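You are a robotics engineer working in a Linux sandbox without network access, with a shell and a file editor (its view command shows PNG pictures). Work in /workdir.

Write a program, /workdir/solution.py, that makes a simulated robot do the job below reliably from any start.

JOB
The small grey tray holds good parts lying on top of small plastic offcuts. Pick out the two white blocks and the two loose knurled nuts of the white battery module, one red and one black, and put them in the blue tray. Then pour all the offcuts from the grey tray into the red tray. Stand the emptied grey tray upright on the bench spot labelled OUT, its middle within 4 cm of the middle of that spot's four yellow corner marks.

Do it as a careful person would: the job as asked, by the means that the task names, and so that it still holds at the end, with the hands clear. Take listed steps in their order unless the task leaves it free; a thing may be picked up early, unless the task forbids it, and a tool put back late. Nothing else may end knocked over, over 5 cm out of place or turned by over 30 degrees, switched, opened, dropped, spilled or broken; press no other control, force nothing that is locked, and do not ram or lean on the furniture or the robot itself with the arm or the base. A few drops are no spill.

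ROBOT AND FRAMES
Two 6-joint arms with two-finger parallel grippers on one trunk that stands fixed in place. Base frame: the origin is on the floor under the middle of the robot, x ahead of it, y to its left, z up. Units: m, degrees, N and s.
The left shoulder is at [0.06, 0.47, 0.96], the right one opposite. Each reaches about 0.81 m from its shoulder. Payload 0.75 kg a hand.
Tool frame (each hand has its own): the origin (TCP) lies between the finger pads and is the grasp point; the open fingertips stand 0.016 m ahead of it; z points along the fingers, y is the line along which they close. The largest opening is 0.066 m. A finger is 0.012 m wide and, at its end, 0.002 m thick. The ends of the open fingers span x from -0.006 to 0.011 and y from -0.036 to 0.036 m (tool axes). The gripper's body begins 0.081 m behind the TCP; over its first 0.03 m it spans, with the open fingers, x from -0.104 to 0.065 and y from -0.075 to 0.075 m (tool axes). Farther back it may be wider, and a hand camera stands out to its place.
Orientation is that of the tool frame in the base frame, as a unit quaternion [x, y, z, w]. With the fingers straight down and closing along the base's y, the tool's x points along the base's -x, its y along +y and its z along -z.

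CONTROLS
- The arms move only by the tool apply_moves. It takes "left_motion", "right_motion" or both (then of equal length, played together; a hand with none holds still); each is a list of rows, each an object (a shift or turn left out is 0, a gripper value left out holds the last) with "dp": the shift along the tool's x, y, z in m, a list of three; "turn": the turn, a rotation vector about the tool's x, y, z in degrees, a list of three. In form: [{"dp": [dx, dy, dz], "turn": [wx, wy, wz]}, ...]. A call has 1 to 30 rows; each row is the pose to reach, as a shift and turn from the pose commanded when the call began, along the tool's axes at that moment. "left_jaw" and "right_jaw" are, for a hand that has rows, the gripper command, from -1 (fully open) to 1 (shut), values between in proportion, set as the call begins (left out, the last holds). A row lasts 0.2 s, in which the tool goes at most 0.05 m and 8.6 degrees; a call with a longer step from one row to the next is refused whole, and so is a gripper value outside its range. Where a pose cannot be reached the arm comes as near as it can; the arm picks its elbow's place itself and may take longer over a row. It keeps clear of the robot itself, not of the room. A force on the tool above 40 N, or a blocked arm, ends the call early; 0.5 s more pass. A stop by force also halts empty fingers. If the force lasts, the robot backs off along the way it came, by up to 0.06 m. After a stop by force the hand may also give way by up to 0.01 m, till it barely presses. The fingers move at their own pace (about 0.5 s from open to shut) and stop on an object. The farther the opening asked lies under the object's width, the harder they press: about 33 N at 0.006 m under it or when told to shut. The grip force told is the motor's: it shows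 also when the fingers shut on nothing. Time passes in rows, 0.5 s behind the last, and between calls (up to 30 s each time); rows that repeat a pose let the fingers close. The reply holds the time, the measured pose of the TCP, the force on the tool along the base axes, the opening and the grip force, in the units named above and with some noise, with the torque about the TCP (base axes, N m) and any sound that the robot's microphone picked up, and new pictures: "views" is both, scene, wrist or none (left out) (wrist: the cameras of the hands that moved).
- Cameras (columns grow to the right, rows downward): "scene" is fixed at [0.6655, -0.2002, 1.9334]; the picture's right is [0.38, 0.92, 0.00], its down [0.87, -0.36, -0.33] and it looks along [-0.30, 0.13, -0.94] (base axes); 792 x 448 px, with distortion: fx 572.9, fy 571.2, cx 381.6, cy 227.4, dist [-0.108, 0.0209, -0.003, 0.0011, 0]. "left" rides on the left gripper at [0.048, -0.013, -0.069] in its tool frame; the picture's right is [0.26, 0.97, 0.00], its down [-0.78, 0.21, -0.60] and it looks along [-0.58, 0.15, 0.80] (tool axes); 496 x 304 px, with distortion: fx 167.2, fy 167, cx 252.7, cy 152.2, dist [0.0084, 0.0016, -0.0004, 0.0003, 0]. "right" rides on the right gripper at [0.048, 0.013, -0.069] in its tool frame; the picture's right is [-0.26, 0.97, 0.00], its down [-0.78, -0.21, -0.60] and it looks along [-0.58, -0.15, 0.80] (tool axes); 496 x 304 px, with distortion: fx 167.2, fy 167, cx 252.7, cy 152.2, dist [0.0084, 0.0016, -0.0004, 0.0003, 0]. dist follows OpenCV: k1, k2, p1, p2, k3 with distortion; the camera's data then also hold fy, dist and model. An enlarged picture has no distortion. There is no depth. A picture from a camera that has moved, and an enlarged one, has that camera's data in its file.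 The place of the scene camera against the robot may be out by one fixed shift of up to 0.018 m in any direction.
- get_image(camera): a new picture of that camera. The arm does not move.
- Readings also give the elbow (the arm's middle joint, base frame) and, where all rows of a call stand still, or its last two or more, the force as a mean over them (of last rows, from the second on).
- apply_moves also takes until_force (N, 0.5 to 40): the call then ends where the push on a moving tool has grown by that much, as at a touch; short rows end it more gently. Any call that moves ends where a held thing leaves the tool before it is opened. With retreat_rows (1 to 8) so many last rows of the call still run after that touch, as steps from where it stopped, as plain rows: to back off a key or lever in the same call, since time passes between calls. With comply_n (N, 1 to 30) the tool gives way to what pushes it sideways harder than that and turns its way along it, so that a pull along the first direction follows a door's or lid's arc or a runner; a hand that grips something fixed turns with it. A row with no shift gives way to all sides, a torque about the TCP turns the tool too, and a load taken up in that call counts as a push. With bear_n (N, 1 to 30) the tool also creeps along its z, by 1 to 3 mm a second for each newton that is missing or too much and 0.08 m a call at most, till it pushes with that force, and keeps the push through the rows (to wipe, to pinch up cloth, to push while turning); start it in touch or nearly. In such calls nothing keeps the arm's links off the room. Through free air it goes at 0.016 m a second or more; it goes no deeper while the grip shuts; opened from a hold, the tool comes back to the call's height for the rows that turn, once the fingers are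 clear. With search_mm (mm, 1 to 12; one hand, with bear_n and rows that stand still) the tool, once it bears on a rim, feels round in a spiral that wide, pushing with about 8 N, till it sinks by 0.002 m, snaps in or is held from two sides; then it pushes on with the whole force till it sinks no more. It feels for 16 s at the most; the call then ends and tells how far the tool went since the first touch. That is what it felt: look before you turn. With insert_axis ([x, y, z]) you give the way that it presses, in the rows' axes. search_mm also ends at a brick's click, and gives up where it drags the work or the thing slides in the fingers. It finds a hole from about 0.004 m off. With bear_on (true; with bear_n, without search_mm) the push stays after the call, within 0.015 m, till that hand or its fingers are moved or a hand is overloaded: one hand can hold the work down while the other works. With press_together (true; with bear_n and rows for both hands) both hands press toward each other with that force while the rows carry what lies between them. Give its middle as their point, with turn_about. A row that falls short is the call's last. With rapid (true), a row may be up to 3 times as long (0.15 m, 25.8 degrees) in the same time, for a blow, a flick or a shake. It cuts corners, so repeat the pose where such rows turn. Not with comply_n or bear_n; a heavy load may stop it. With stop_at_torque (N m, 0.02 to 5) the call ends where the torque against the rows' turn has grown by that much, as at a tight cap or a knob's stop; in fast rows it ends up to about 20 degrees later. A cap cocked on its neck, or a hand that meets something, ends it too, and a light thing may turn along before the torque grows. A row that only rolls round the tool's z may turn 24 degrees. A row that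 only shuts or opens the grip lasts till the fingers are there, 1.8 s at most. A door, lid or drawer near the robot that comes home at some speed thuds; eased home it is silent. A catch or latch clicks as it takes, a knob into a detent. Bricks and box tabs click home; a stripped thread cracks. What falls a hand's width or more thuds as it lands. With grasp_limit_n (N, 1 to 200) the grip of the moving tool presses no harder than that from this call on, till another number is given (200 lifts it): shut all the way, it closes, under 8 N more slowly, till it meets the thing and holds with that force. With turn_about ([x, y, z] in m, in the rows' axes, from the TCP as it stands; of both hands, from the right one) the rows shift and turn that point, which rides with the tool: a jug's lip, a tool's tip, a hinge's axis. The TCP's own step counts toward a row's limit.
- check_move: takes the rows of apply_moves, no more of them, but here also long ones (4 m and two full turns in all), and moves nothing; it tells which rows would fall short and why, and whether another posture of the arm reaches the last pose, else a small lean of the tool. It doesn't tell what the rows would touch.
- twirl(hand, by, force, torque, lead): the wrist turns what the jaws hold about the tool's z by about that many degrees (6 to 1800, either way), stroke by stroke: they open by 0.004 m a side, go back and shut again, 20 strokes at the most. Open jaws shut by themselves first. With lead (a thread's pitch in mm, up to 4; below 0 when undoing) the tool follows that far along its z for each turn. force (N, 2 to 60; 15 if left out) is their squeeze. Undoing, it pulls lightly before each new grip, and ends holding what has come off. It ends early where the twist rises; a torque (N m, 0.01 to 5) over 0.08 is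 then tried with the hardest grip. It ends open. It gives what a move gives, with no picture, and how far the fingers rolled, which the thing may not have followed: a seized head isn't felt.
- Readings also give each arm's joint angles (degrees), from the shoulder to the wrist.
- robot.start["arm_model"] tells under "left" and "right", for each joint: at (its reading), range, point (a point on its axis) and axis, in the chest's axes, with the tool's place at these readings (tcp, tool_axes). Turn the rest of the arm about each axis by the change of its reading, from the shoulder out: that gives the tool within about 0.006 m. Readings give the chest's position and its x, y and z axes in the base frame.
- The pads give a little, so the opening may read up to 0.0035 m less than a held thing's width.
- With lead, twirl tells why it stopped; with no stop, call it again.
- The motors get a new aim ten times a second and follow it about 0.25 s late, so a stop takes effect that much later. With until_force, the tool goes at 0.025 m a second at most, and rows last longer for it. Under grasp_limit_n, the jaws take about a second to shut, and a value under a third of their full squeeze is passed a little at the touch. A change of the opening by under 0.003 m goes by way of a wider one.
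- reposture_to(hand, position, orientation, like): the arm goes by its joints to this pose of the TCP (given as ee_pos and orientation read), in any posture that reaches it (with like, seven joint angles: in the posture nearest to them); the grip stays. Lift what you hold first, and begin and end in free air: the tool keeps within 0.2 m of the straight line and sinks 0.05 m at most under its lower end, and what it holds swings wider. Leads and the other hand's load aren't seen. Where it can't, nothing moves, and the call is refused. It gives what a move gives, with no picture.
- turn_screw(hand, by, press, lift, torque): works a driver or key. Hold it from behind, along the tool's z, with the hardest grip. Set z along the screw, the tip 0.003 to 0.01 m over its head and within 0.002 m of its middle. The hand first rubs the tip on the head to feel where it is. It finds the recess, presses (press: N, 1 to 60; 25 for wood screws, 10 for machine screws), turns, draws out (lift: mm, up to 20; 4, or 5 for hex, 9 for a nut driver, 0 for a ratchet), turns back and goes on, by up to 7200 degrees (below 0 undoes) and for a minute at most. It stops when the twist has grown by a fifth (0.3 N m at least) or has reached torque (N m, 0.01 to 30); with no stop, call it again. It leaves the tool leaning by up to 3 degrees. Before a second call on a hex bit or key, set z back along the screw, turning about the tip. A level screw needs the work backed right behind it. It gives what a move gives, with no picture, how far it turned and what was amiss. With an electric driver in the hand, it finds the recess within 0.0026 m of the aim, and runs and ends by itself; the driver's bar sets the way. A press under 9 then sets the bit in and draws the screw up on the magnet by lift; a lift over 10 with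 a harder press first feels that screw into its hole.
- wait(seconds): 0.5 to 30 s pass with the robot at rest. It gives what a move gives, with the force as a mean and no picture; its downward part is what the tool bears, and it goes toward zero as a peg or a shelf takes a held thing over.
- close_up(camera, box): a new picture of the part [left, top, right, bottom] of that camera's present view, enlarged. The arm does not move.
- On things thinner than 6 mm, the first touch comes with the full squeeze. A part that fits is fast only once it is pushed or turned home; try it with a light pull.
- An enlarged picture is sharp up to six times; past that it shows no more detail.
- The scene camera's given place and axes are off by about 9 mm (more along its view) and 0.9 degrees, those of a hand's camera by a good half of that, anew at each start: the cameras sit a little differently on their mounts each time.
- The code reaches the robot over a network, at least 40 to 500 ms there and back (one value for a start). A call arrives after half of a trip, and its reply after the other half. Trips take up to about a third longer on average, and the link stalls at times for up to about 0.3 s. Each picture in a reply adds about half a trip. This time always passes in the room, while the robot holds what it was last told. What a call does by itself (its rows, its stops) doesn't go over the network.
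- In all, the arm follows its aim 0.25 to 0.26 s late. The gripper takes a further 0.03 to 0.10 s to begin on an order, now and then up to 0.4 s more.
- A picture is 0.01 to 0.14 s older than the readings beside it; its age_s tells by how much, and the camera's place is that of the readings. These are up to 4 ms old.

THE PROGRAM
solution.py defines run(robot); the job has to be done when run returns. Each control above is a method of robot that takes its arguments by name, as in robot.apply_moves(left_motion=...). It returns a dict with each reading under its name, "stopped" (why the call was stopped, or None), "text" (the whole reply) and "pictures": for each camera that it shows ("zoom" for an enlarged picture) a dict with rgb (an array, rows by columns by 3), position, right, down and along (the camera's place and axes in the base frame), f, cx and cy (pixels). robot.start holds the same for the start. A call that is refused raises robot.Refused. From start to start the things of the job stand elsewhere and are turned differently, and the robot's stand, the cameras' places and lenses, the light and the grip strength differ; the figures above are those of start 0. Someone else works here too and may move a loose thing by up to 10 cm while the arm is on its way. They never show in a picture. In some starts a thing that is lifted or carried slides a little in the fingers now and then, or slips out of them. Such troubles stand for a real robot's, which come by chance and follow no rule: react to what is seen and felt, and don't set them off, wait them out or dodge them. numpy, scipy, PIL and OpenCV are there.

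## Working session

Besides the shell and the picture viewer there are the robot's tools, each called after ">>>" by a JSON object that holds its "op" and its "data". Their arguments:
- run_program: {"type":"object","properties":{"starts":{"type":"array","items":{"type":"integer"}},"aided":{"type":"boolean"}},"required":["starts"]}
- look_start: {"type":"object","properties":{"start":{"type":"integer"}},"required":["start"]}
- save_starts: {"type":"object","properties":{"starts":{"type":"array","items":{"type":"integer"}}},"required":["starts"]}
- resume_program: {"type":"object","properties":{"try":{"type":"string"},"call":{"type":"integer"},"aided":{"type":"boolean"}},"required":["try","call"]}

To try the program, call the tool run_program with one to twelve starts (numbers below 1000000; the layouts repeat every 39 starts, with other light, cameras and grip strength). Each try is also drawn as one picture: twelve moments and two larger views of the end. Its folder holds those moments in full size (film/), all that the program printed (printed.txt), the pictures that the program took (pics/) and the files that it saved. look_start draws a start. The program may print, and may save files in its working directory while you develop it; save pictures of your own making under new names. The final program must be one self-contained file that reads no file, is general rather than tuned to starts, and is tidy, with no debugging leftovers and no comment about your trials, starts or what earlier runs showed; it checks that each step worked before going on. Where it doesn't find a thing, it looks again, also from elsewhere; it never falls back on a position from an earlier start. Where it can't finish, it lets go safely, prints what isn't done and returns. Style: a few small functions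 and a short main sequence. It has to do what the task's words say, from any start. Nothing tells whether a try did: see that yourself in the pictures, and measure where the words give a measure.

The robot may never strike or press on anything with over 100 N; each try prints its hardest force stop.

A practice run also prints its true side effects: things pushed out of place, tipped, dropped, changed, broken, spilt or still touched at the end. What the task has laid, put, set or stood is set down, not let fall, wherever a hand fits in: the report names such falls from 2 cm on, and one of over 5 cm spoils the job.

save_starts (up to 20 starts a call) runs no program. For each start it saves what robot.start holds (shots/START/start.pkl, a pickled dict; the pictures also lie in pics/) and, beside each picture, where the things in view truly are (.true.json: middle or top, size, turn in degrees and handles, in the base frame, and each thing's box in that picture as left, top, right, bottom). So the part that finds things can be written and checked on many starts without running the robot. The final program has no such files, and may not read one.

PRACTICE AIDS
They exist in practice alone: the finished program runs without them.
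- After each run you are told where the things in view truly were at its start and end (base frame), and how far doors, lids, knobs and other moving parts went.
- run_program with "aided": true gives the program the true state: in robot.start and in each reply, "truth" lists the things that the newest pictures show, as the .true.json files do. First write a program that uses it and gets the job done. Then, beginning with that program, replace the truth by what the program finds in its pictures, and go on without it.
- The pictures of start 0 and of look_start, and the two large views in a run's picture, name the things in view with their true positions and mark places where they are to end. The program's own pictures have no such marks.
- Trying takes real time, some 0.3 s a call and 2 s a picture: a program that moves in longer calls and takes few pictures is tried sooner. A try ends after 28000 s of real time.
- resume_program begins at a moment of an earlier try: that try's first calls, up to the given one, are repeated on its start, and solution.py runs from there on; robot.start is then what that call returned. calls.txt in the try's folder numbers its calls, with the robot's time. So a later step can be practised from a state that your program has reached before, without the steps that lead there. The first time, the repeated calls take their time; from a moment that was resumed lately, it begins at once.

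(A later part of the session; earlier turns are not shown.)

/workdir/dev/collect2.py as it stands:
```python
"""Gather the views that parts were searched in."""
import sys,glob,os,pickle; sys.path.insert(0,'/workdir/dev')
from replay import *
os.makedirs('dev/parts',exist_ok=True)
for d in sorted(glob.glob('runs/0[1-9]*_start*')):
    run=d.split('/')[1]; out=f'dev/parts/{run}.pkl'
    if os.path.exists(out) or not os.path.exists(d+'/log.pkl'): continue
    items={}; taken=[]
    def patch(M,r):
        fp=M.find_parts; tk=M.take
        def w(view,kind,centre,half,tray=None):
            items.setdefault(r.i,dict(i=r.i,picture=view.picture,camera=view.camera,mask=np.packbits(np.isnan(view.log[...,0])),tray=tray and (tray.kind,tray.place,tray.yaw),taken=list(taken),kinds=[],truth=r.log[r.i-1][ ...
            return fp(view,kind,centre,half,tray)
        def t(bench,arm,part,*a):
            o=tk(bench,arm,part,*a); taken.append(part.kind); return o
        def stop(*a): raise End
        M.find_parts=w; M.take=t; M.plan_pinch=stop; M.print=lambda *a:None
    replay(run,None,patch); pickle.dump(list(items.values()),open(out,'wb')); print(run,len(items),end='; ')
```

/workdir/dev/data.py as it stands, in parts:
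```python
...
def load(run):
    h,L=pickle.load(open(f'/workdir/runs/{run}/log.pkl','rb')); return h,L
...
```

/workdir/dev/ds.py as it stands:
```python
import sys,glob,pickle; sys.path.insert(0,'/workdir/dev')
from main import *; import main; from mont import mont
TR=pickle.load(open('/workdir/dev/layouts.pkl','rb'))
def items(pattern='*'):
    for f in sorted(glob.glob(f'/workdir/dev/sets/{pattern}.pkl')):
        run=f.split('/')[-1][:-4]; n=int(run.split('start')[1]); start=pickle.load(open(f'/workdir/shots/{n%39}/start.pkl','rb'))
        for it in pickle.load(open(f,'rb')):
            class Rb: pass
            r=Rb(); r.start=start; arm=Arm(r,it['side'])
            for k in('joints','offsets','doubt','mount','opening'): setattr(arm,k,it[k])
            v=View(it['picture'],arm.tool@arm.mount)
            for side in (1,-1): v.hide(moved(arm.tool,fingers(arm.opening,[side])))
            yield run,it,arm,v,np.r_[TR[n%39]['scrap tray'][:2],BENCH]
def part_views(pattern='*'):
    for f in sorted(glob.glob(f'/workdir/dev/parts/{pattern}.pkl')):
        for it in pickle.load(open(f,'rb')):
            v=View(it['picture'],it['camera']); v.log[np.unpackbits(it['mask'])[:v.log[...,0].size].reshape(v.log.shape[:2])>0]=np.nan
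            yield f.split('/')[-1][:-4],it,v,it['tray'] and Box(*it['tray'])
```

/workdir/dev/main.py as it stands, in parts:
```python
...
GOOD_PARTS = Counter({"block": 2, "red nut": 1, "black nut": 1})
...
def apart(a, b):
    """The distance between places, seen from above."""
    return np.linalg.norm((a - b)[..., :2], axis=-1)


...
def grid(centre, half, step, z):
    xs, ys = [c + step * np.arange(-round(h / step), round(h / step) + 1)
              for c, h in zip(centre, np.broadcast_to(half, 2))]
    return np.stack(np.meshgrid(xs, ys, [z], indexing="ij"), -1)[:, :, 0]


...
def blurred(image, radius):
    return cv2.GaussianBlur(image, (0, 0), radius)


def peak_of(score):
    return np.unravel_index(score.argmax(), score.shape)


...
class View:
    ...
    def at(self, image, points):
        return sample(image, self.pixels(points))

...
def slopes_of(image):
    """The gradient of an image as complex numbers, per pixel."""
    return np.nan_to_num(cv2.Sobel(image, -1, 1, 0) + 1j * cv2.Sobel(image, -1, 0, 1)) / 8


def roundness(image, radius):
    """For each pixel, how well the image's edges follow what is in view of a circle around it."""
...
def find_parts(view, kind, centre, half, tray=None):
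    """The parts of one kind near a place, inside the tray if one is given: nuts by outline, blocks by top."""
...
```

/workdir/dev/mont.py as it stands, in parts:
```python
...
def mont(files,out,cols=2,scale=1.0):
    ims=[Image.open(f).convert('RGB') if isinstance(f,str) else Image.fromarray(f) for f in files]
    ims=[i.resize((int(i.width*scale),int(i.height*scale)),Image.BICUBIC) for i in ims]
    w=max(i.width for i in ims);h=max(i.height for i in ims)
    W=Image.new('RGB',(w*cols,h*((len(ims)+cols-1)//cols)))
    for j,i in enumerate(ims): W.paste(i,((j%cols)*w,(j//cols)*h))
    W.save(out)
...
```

```bash
cd /workdir && python dev/collect2.py > /dev/null 2>&1; cd dev && cat > t53.py <<'E'
from ds import *
import pickle
out=[]
for run,it,v,tray in part_views('0[1-9]*'):
    if not tray or tray.kind!='blue' or len(it['kinds'])<3: continue
    T=it['truth']; T=T and (T['things'] if isinstance(T,dict) else T)
    dropped=any(w in open(f'/workdir/runs/{run}/printed.txt').read() for w in('slipped','left the tool'))
    if dropped and not T: continue
    for k in GOOD_PARTS:
        if k not in it['taken']: continue
        for p in find_parts(v,k,tray.place,0.6*tray.size[0],tray):
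            tilt=0
            if T:
                c=[t for t in T if t['name'][:5]==('space' if k=='block' else 'knurl') and apart(np.array(t['centre']),p.place)<0.025]
                if not c: continue
                t=min(c,key=lambda t:apart(np.array(t['centre']),p.place)); tilt=t.get('tilt',0)
            pl=grid(p.place,0.025,0.0005,p.top); eye=v.camera[:3,3]
            out.append(dict(run=run,i=it['i'],k=k,tilt=tilt,img=v.at(v.log,pl),obl=np.degrees(np.arctan2(apart(eye,p.place),eye[2]-p.top)),dist=np.linalg.norm(eye-p.place)))
pickle.dump(out,open('t53.pkl','wb')); print(Counter((o['k'],90*round(o['tilt']/90)) for o in out))
E
python t53.py && cat > t54.py <<'E'
from ds import *
O=pickle.load(open('t53.pkl','rb')); c=np.hypot(*np.mgrid[-50:51,-50:51])
for o in O:
    d=-o['img'].max(2); o['cls']=90*round(o['tilt']/90)
    o['mark']=max(roundness(d,r)[c<16].max() for r in(5,7)); o['round']=roundness(-o['img'][...,2],23)[c<16].max()
for k in GOOD_PARTS:
    for cls in(0,90,180):
        S=[o for o in O if o['k']==k and o['cls']==cls]
        if S: print(k,cls,len(S),*[(f,np.round(np.percentile([o[f] for o in S],(0,2,10,50,90,98,100)),2).tolist()) for f in('mark','round')])
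sel=[]
for k in GOOD_PARTS:
    for cls in(0,90,180):
        S=sorted([o for o in O if o['k']==k and o['cls']==cls],key=lambda o:(o['mark'] if (k=='block')==(cls==0) else -o['mark']) if cls!=90 or k=='block' else -o['round'])
        sel+=[(np.nan_to_num(np.exp(o['img'])-8).clip(0,255)).astype('u1') for o in (S*12)[:12]]
mont(sel,'a.png',12,1.0)
E
python t54.py
```

```text
3773
[[0.  0.1 0.1 0.  0.1 0. ]
 [0.2 0.5 0.6 0.4 0.5 0.3]
 [0.5 1.  1.4 1.  1.  0.8]
 [0.8 1.3 1.9 1.6 1.5 1.4]
 [1.6 1.9 2.9 2.3 1.7 2.5]]
025_start43 118 apply_moves [0.  1.9 2.9 1.2 1.5 1.3] [-33.5  50.2  43.6  26.9  42.8 -33.5] [28.8, -18.7, 0.6]
023_start102 97 apply_moves [1.6 0.  0.  1.6 0.9 2.5] [-32.  -37.6 154.6  57.1  35.2 -87.9] [8.8, -8.5, 0.0]
023_start103 30 apply_moves [0.  0.  2.3 0.1 1.  0. ] [-60.5  59.6  34.1   2.1  36.9   2.9] [13.8, -23.3, -2.9]
027_start124 100 apply_moves [0.  0.  2.3 0.  1.7 0. ] [ 59.6  57.2  28.8 -15.7  48.   20.7] [-9.5, -19.1, -0.5]
026_start127 109 apply_moves [0.8 0.  0.8 2.3 0.1 2.3] [-12.2 -19.1 138.4 -44.9  23.4  65.2] [13.5, -4.9, -2.2]
023_start108 24 apply_moves [0.  0.7 1.9 0.1 0.1 0.1] [-63.1  53.   41.3   2.1  36.5   0.7] [-11.6, 23.6, 0.2]
024_start117 59 apply_moves [0.  1.  1.9 0.  0.6 0.1] [-55.9  45.1  45.9  -4.7  68.4  -6.4] [-16.3, 24.0, -5.0]
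026_start126 108 apply_moves [0.1 1.2 1.9 0.7 0.7 0.5] [-42.7  48.6  46.7  50.2  80.7 -94.1] [24.5, -21.7, 0.3]
027_start132 107 apply_moves [0.  1.7 1.8 0.8 1.1 0.4] [-35.1  55.2  41.6  35.8  45.1 -54.7] [27.2, -20.9, -2.6]
027_start138 44 apply_moves [0.1 1.  1.8 0.3 0.1 0.3] [-62.4  51.8  40.5  -0.3  42.6  -2.8] [-14.1, 27.3, -1.6]
024_start113 42 apply_moves [0.  0.9 1.8 0.  1.2 0. ] [-67.8  47.5  43.7   2.5  73.7   1.1] [12.1, -29.9, 3.4]
026_start130 42 apply_moves [0.  0.7 1.8 0.  1.5 0. ] [-61.7  52.2  41.5   2.4  46.8   2.3] [13.0, -26.7, 1.4]
027_start137 41 apply_moves [0.1 0.9 1.8 0.2 0.6 0.1] [-64.5  50.3  37.5   0.3  60.7  -2. ] [-12.0, 27.4, -4.3]
024_start114 59 apply_moves [0.  1.  1.8 0.3 0.  0.6] [-58.   49.   40.7   2.8  61.7  -2.3] [-15.7, 26.0, -4.3]
023_start100 94 apply_moves [0.  1.  1.7 0.  0.9 0. ] [-46.8  33.6  56.4   3.5  89.4 -45.7] [-16.0, 17.3, -6.2]
027_start133 85 apply_moves [0.  1.  1.7 0.2 1.  0.1] [-60.8  45.4  49.7   1.5  63.6  -3.8] [13.8, -25.4, 0.5]
027_start132 108 apply_moves [0.  1.5 1.7 0.7 1.  0.5] [-35.1  55.   41.7  35.9  45.  -54.6] [27.7, -19.8, -3.0]
025_start45 119 apply_moves [0.1 0.5 0.3 1.7 0.2 1.2] [-55.7  11.9 110.8 -62.9  29.6  81.2] [0.7, -1.7, 6.7]
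024_start123 41 apply_moves [0.  0.9 1.7 0.3 0.  0.2] [-63.8  45.8  44.9   0.5  59.2  -5.3] [-12.6, 25.5, -3.5]
023_start107 41 apply_moves [0.  0.  1.7 0.5 1.4 0.3] [-50.   59.2  28.5   1.9  41.3  -4.3] [-20.4, 25.2, -3.2]
023_start111 86 apply_moves [0.  0.5 1.7 0.  0.9 0. ] [-70.1  48.7  36.2   1.7  83.   -1.2] [-11.9, 28.8, -7.5]
023_start103 47 apply_moves [0.  0.  1.6 0.1 1.4 0. ] [-67.5  53.9  42.3   3.7  34.1   0.7] [2.5, -5.2, 5.1]
026_start126 25 apply_moves [0.  0.  1.6 0.3 1.3 0.2] [-58.9  50.6  46.8  -1.2  36.7  -2.4] [0.3, -1.3, 4.9]
023_start100 62 apply_moves [0.  0.7 1.6 0.6 0.6 0.9] [-70.2  50.1  43.8   4.   46.9  -0.8] [-10.2, 28.0, -2.9]
023_start102 59 apply_moves [0.  0.7 1.6 0.4 0.7 0.5] [-57.8  48.3  43.   -1.3  58.9  -6. ] [-15.4, 23.9, -3.5]
[ 5.9  6.4  8.2 13.9]Traceback (most recent call last):
  File "/workdir/dev/t53.py", line 6, in <module>
    T=it['truth']; T=T and (T['things'] if isinstance(T,dict) else T)
      ~~^^^^^^^^^
KeyError: 'truth'
```

View /workdir/dev/a.png

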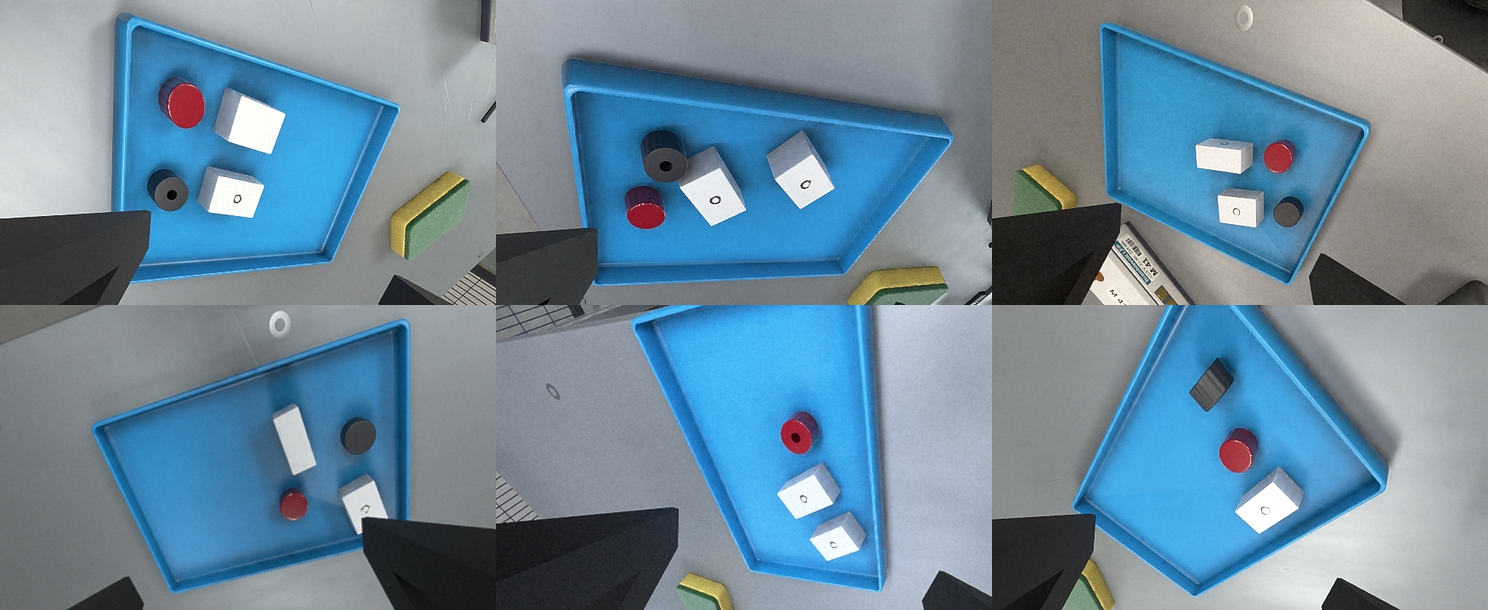

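```bash
cd /workdir/dev && sed -i "s/T=it\['truth'\]/T=it.get('truth')/" t53.py && python t53.py; cat > u1.py <<'E'
from ds import *
O=pickle.load(open('t53.pkl','rb')); c=np.hypot(*np.mgrid[-50:51,-50:51])
for o in O:
    d=-o['img'].max(2); o['cls']=90*round(o['tilt']/90)
    o['mark']=max(roundness(d,r)[c<16].max() for r in(5,7)); o['round']=roundness(-o['img'][...,2],23)[c<16].max()
for k in GOOD_PARTS:
    for cls in(0,90,180):
        S=[o for o in O if o['k']==k and o['cls']==cls]
        if S: print(k,cls,len(S),*[(f,np.round(np.percentile([o[f] for o in S],(0,2,10,50,90,98,100)),2).tolist()) for f in('mark','round')])
sel=[]
for k in GOOD_PARTS:
    for cls in(0,90,180):
        S=sorted([o for o in O if o['k']==k and o['cls']==cls],key=lambda o:(o['mark'] if (k=='block')==(cls==0) else -o['mark']) if cls!=90 or k=='block' else -o['round'])
        sel+=[(np.nan_to_num(np.exp(o['img'])-8).clip(0,255)).astype('u1') for o in (S*12)[:12]]
mont(sel,'a.png',12,1.0)
E
python u1.py
```

```text
Counter({('block', 0): 757, ('red nut', 0): 247, ('black nut', 0): 127, ('red nut', 180): 26, ('block', 180): 20, ('block', 90): 19, ('black nut', 90): 13, ('red nut', 90): 6, ('black nut', 180): 1})
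block 0 757 ('mark', [0.12, 0.33, 0.38, 0.58, 0.87, 0.91, 0.94]) ('round', [0.15, 0.25, 0.27, 0.31, 0.35, 0.36, 0.42])
block 90 19 ('mark', [0.12, 0.13, 0.15, 0.15, 0.16, 0.16, 0.16]) ('round', [0.21, 0.25, 0.32, 0.35, 0.37, 0.39, 0.4])
block 180 20 ('mark', [0.03, 0.03, 0.04, 0.06, 0.08, 0.08, 0.09]) ('round', [0.23, 0.23, 0.24, 0.25, 0.29, 0.29, 0.29])
red nut 0 247 ('mark', [0.18, 0.19, 0.21, 0.23, 0.26, 0.32, 0.55]) ('round', [0.45, 0.59, 0.69, 0.82, 0.93, 0.95, 0.96])
red nut 90 6 ('mark', [0.3, 0.3, 0.3, 0.4, 0.47, 0.48, 0.48]) ('round', [0.66, 0.67, 0.7, 0.75, 0.76, 0.76, 0.76])
red nut 180 26 ('mark', [0.97, 0.97, 0.97, 0.98, 0.99, 0.99, 0.99]) ('round', [0.82, 0.82, 0.84, 0.87, 0.89, 0.9, 0.9])
black nut 0 127 ('mark', [0.21, 0.22, 0.23, 0.27, 0.33, 0.37, 0.43]) ('round', [0.44, 0.7, 0.79, 0.84, 0.87, 0.94, 0.96])
black nut 90 13 ('mark', [0.42, 0.42, 0.43, 0.49, 0.53, 0.55, 0.55]) ('round', [0.27, 0.28, 0.29, 0.39, 0.6, 0.6, 0.6])
black nut 180 1 ('mark', [0.99, 0.99, 0.99, 0.99, 0.99, 0.99, 0.99]) ('round', [0.81, 0.81, 0.81, 0.81, 0.81, 0.81, 0.81])
```

View /workdir/dev/a.png

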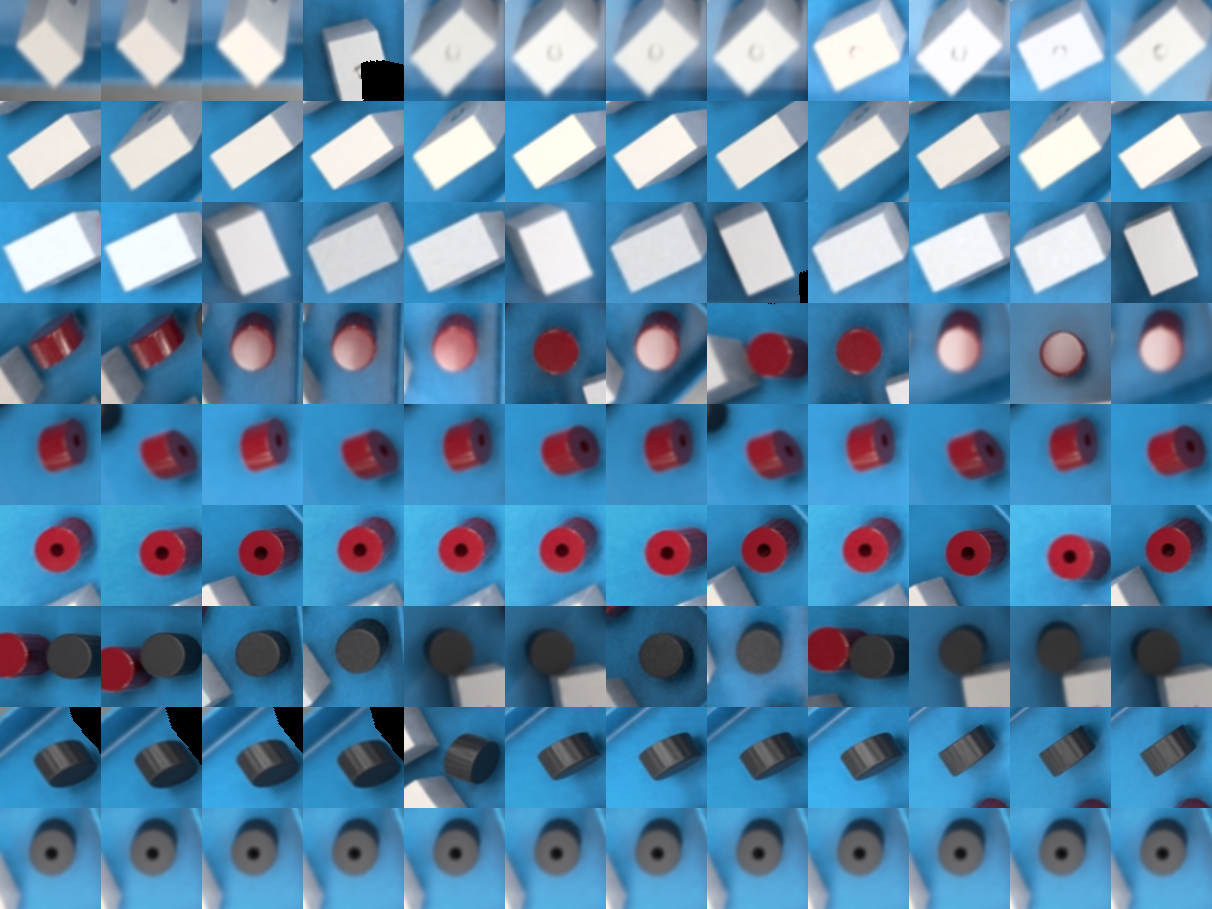

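```bash
cd /workdir/dev && cat > u1.py <<'E'
from ds import *
O=pickle.load(open('t53.pkl','rb')); c=np.hypot(*np.mgrid[-50:51,-50:51])
O=[o for o in O if not (o['run'] in('035_start141','030_start67') and o['tilt']==0)]
for o in O:
    d=-o['img'].max(2); o['cls']=90*round(o['tilt']/90)
    o['mark']=(roundness(d,6)*(c<16)).max()
    r=np.maximum(roundness(-o['img'][...,2],22),roundness(d,22))*(c<16); i,j=peak_of(r); o['round']=r.max()
    r=roundness(-o['img'][...,2],22)*(c<16); i,j=peak_of(r); o['roundb']=r.max()
    o['rough']=blurred(abs(slopes_of(d)),7)[i,j]*100; o['rough2']=abs(slopes_of(d))[i-10:i+11,j-10:j+11].mean()*100
for k in GOOD_PARTS:
    for cls in(0,90,180):
        S=[o for o in O if o['k']==k and o['cls']==cls]
        if S: print(k,cls,len(S),*[(f,np.round(np.percentile([o[f] for o in S],(0,2,10,50,90,98,100)),2).tolist()) for f in(('mark',) if k=='block' else ('roundb','rough2'))])
E
python u1.py
```

```text
block 0 757 ('mark', [0.11, 0.32, 0.37, 0.53, 0.74, 0.78, 0.81])
block 90 19 ('mark', [0.11, 0.12, 0.14, 0.15, 0.16, 0.16, 0.16])
block 180 20 ('mark', [0.01, 0.01, 0.01, 0.02, 0.03, 0.04, 0.05])
red nut 0 247 ('roundb', [0.49, 0.62, 0.74, 0.85, 0.93, 0.95, 0.96]) ('rough2', [0.13, 0.15, 0.2, 0.3, 0.58, 0.86, 5.57])
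red nut 90 6 ('roundb', [0.63, 0.64, 0.67, 0.72, 0.72, 0.72, 0.72]) ('rough2', [3.22, 3.23, 3.28, 3.44, 3.67, 3.69, 3.7])
red nut 180 26 ('roundb', [0.92, 0.92, 0.92, 0.94, 0.95, 0.95, 0.95]) ('rough2', [9.25, 9.31, 9.51, 10.52, 11.8, 12.39, 12.55])
black nut 0 127 ('roundb', [0.52, 0.72, 0.74, 0.83, 0.88, 0.9, 0.9]) ('rough2', [0.19, 0.21, 0.28, 0.39, 0.85, 1.06, 1.2])
black nut 90 13 ('roundb', [0.3, 0.3, 0.32, 0.42, 0.56, 0.57, 0.57]) ('rough2', [4.73, 4.74, 4.79, 5.01, 5.59, 5.67, 5.69])
black nut 180 1 ('roundb', [0.82, 0.82, 0.82, 0.82, 0.82, 0.82, 0.82]) ('rough2', [10.02, 10.02, 10.02, 10.02, 10.02, 10.02, 10.02])
```

```bash
cd /workdir; ls dev | head -100; wc -l dev/main.py solution.py; cmp dev/main.py solution.py && echo same; cat dev/build.sh; ls runs | tail -3
```

```text
a.png
b.png
build.sh
c.png
carry.py
collect.py
collect2.py
data.py
ds.py
e1.py
e2.py
e3.py
e4.py
e5.py
e6.py
e7.py
e70.py
e71.py
e72.py
e73.py
e8.py
ed.py
k1.txt
k2.txt
k_blue.txt
k_grey.txt
k_none.txt
k_red.txt
kin.py
kin2.py
kin3.py
kin4.py
kin5.py
layouts.pkl
m0.png
m10.png
m20.png
m30.png
main.py
main_v3.py
main_v4.py
main_v5.py
main_v6.py
main_v7.py
main_v8.py
main_v9.py
mont.py
nutviews.pkl
parts
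peek.py
probe_lib.py
replay.py
see.py
sets
show.py
t1.py
t10.pkl
t10.py
t11.py
t12.py
t13.py
t14.pkl
t14.py
t15.py
t16.py
t17.py
t18.py
t19.py
t2.py
t20.py
t21.py
t22.py
t23.py
t24.py
t25.py
t26.py
t27.py
t28.py
t29.py
t3.pkl
t3.py
t30.py
t31.py
t32.py
t33.py
t34.py
t35.py
t36.py
t37.py
t38.py
t39.py
t4.pkl
t4.py
t40.py
t41.py
t42.py
t43.py
t44.py
t45.py
t46.py
  1321 dev/main.py
  1321 solution.py
  2642 total
same
cd /workdir; if [ "$1" = final ]; then cp dev/main.py solution.py; else cat dev/main.py dev/tail.py > solution.py; fi; python -c "import ast;ast.parse(open('/workdir/solution.py').read())"
039_start60
040_start64
041_start67
```

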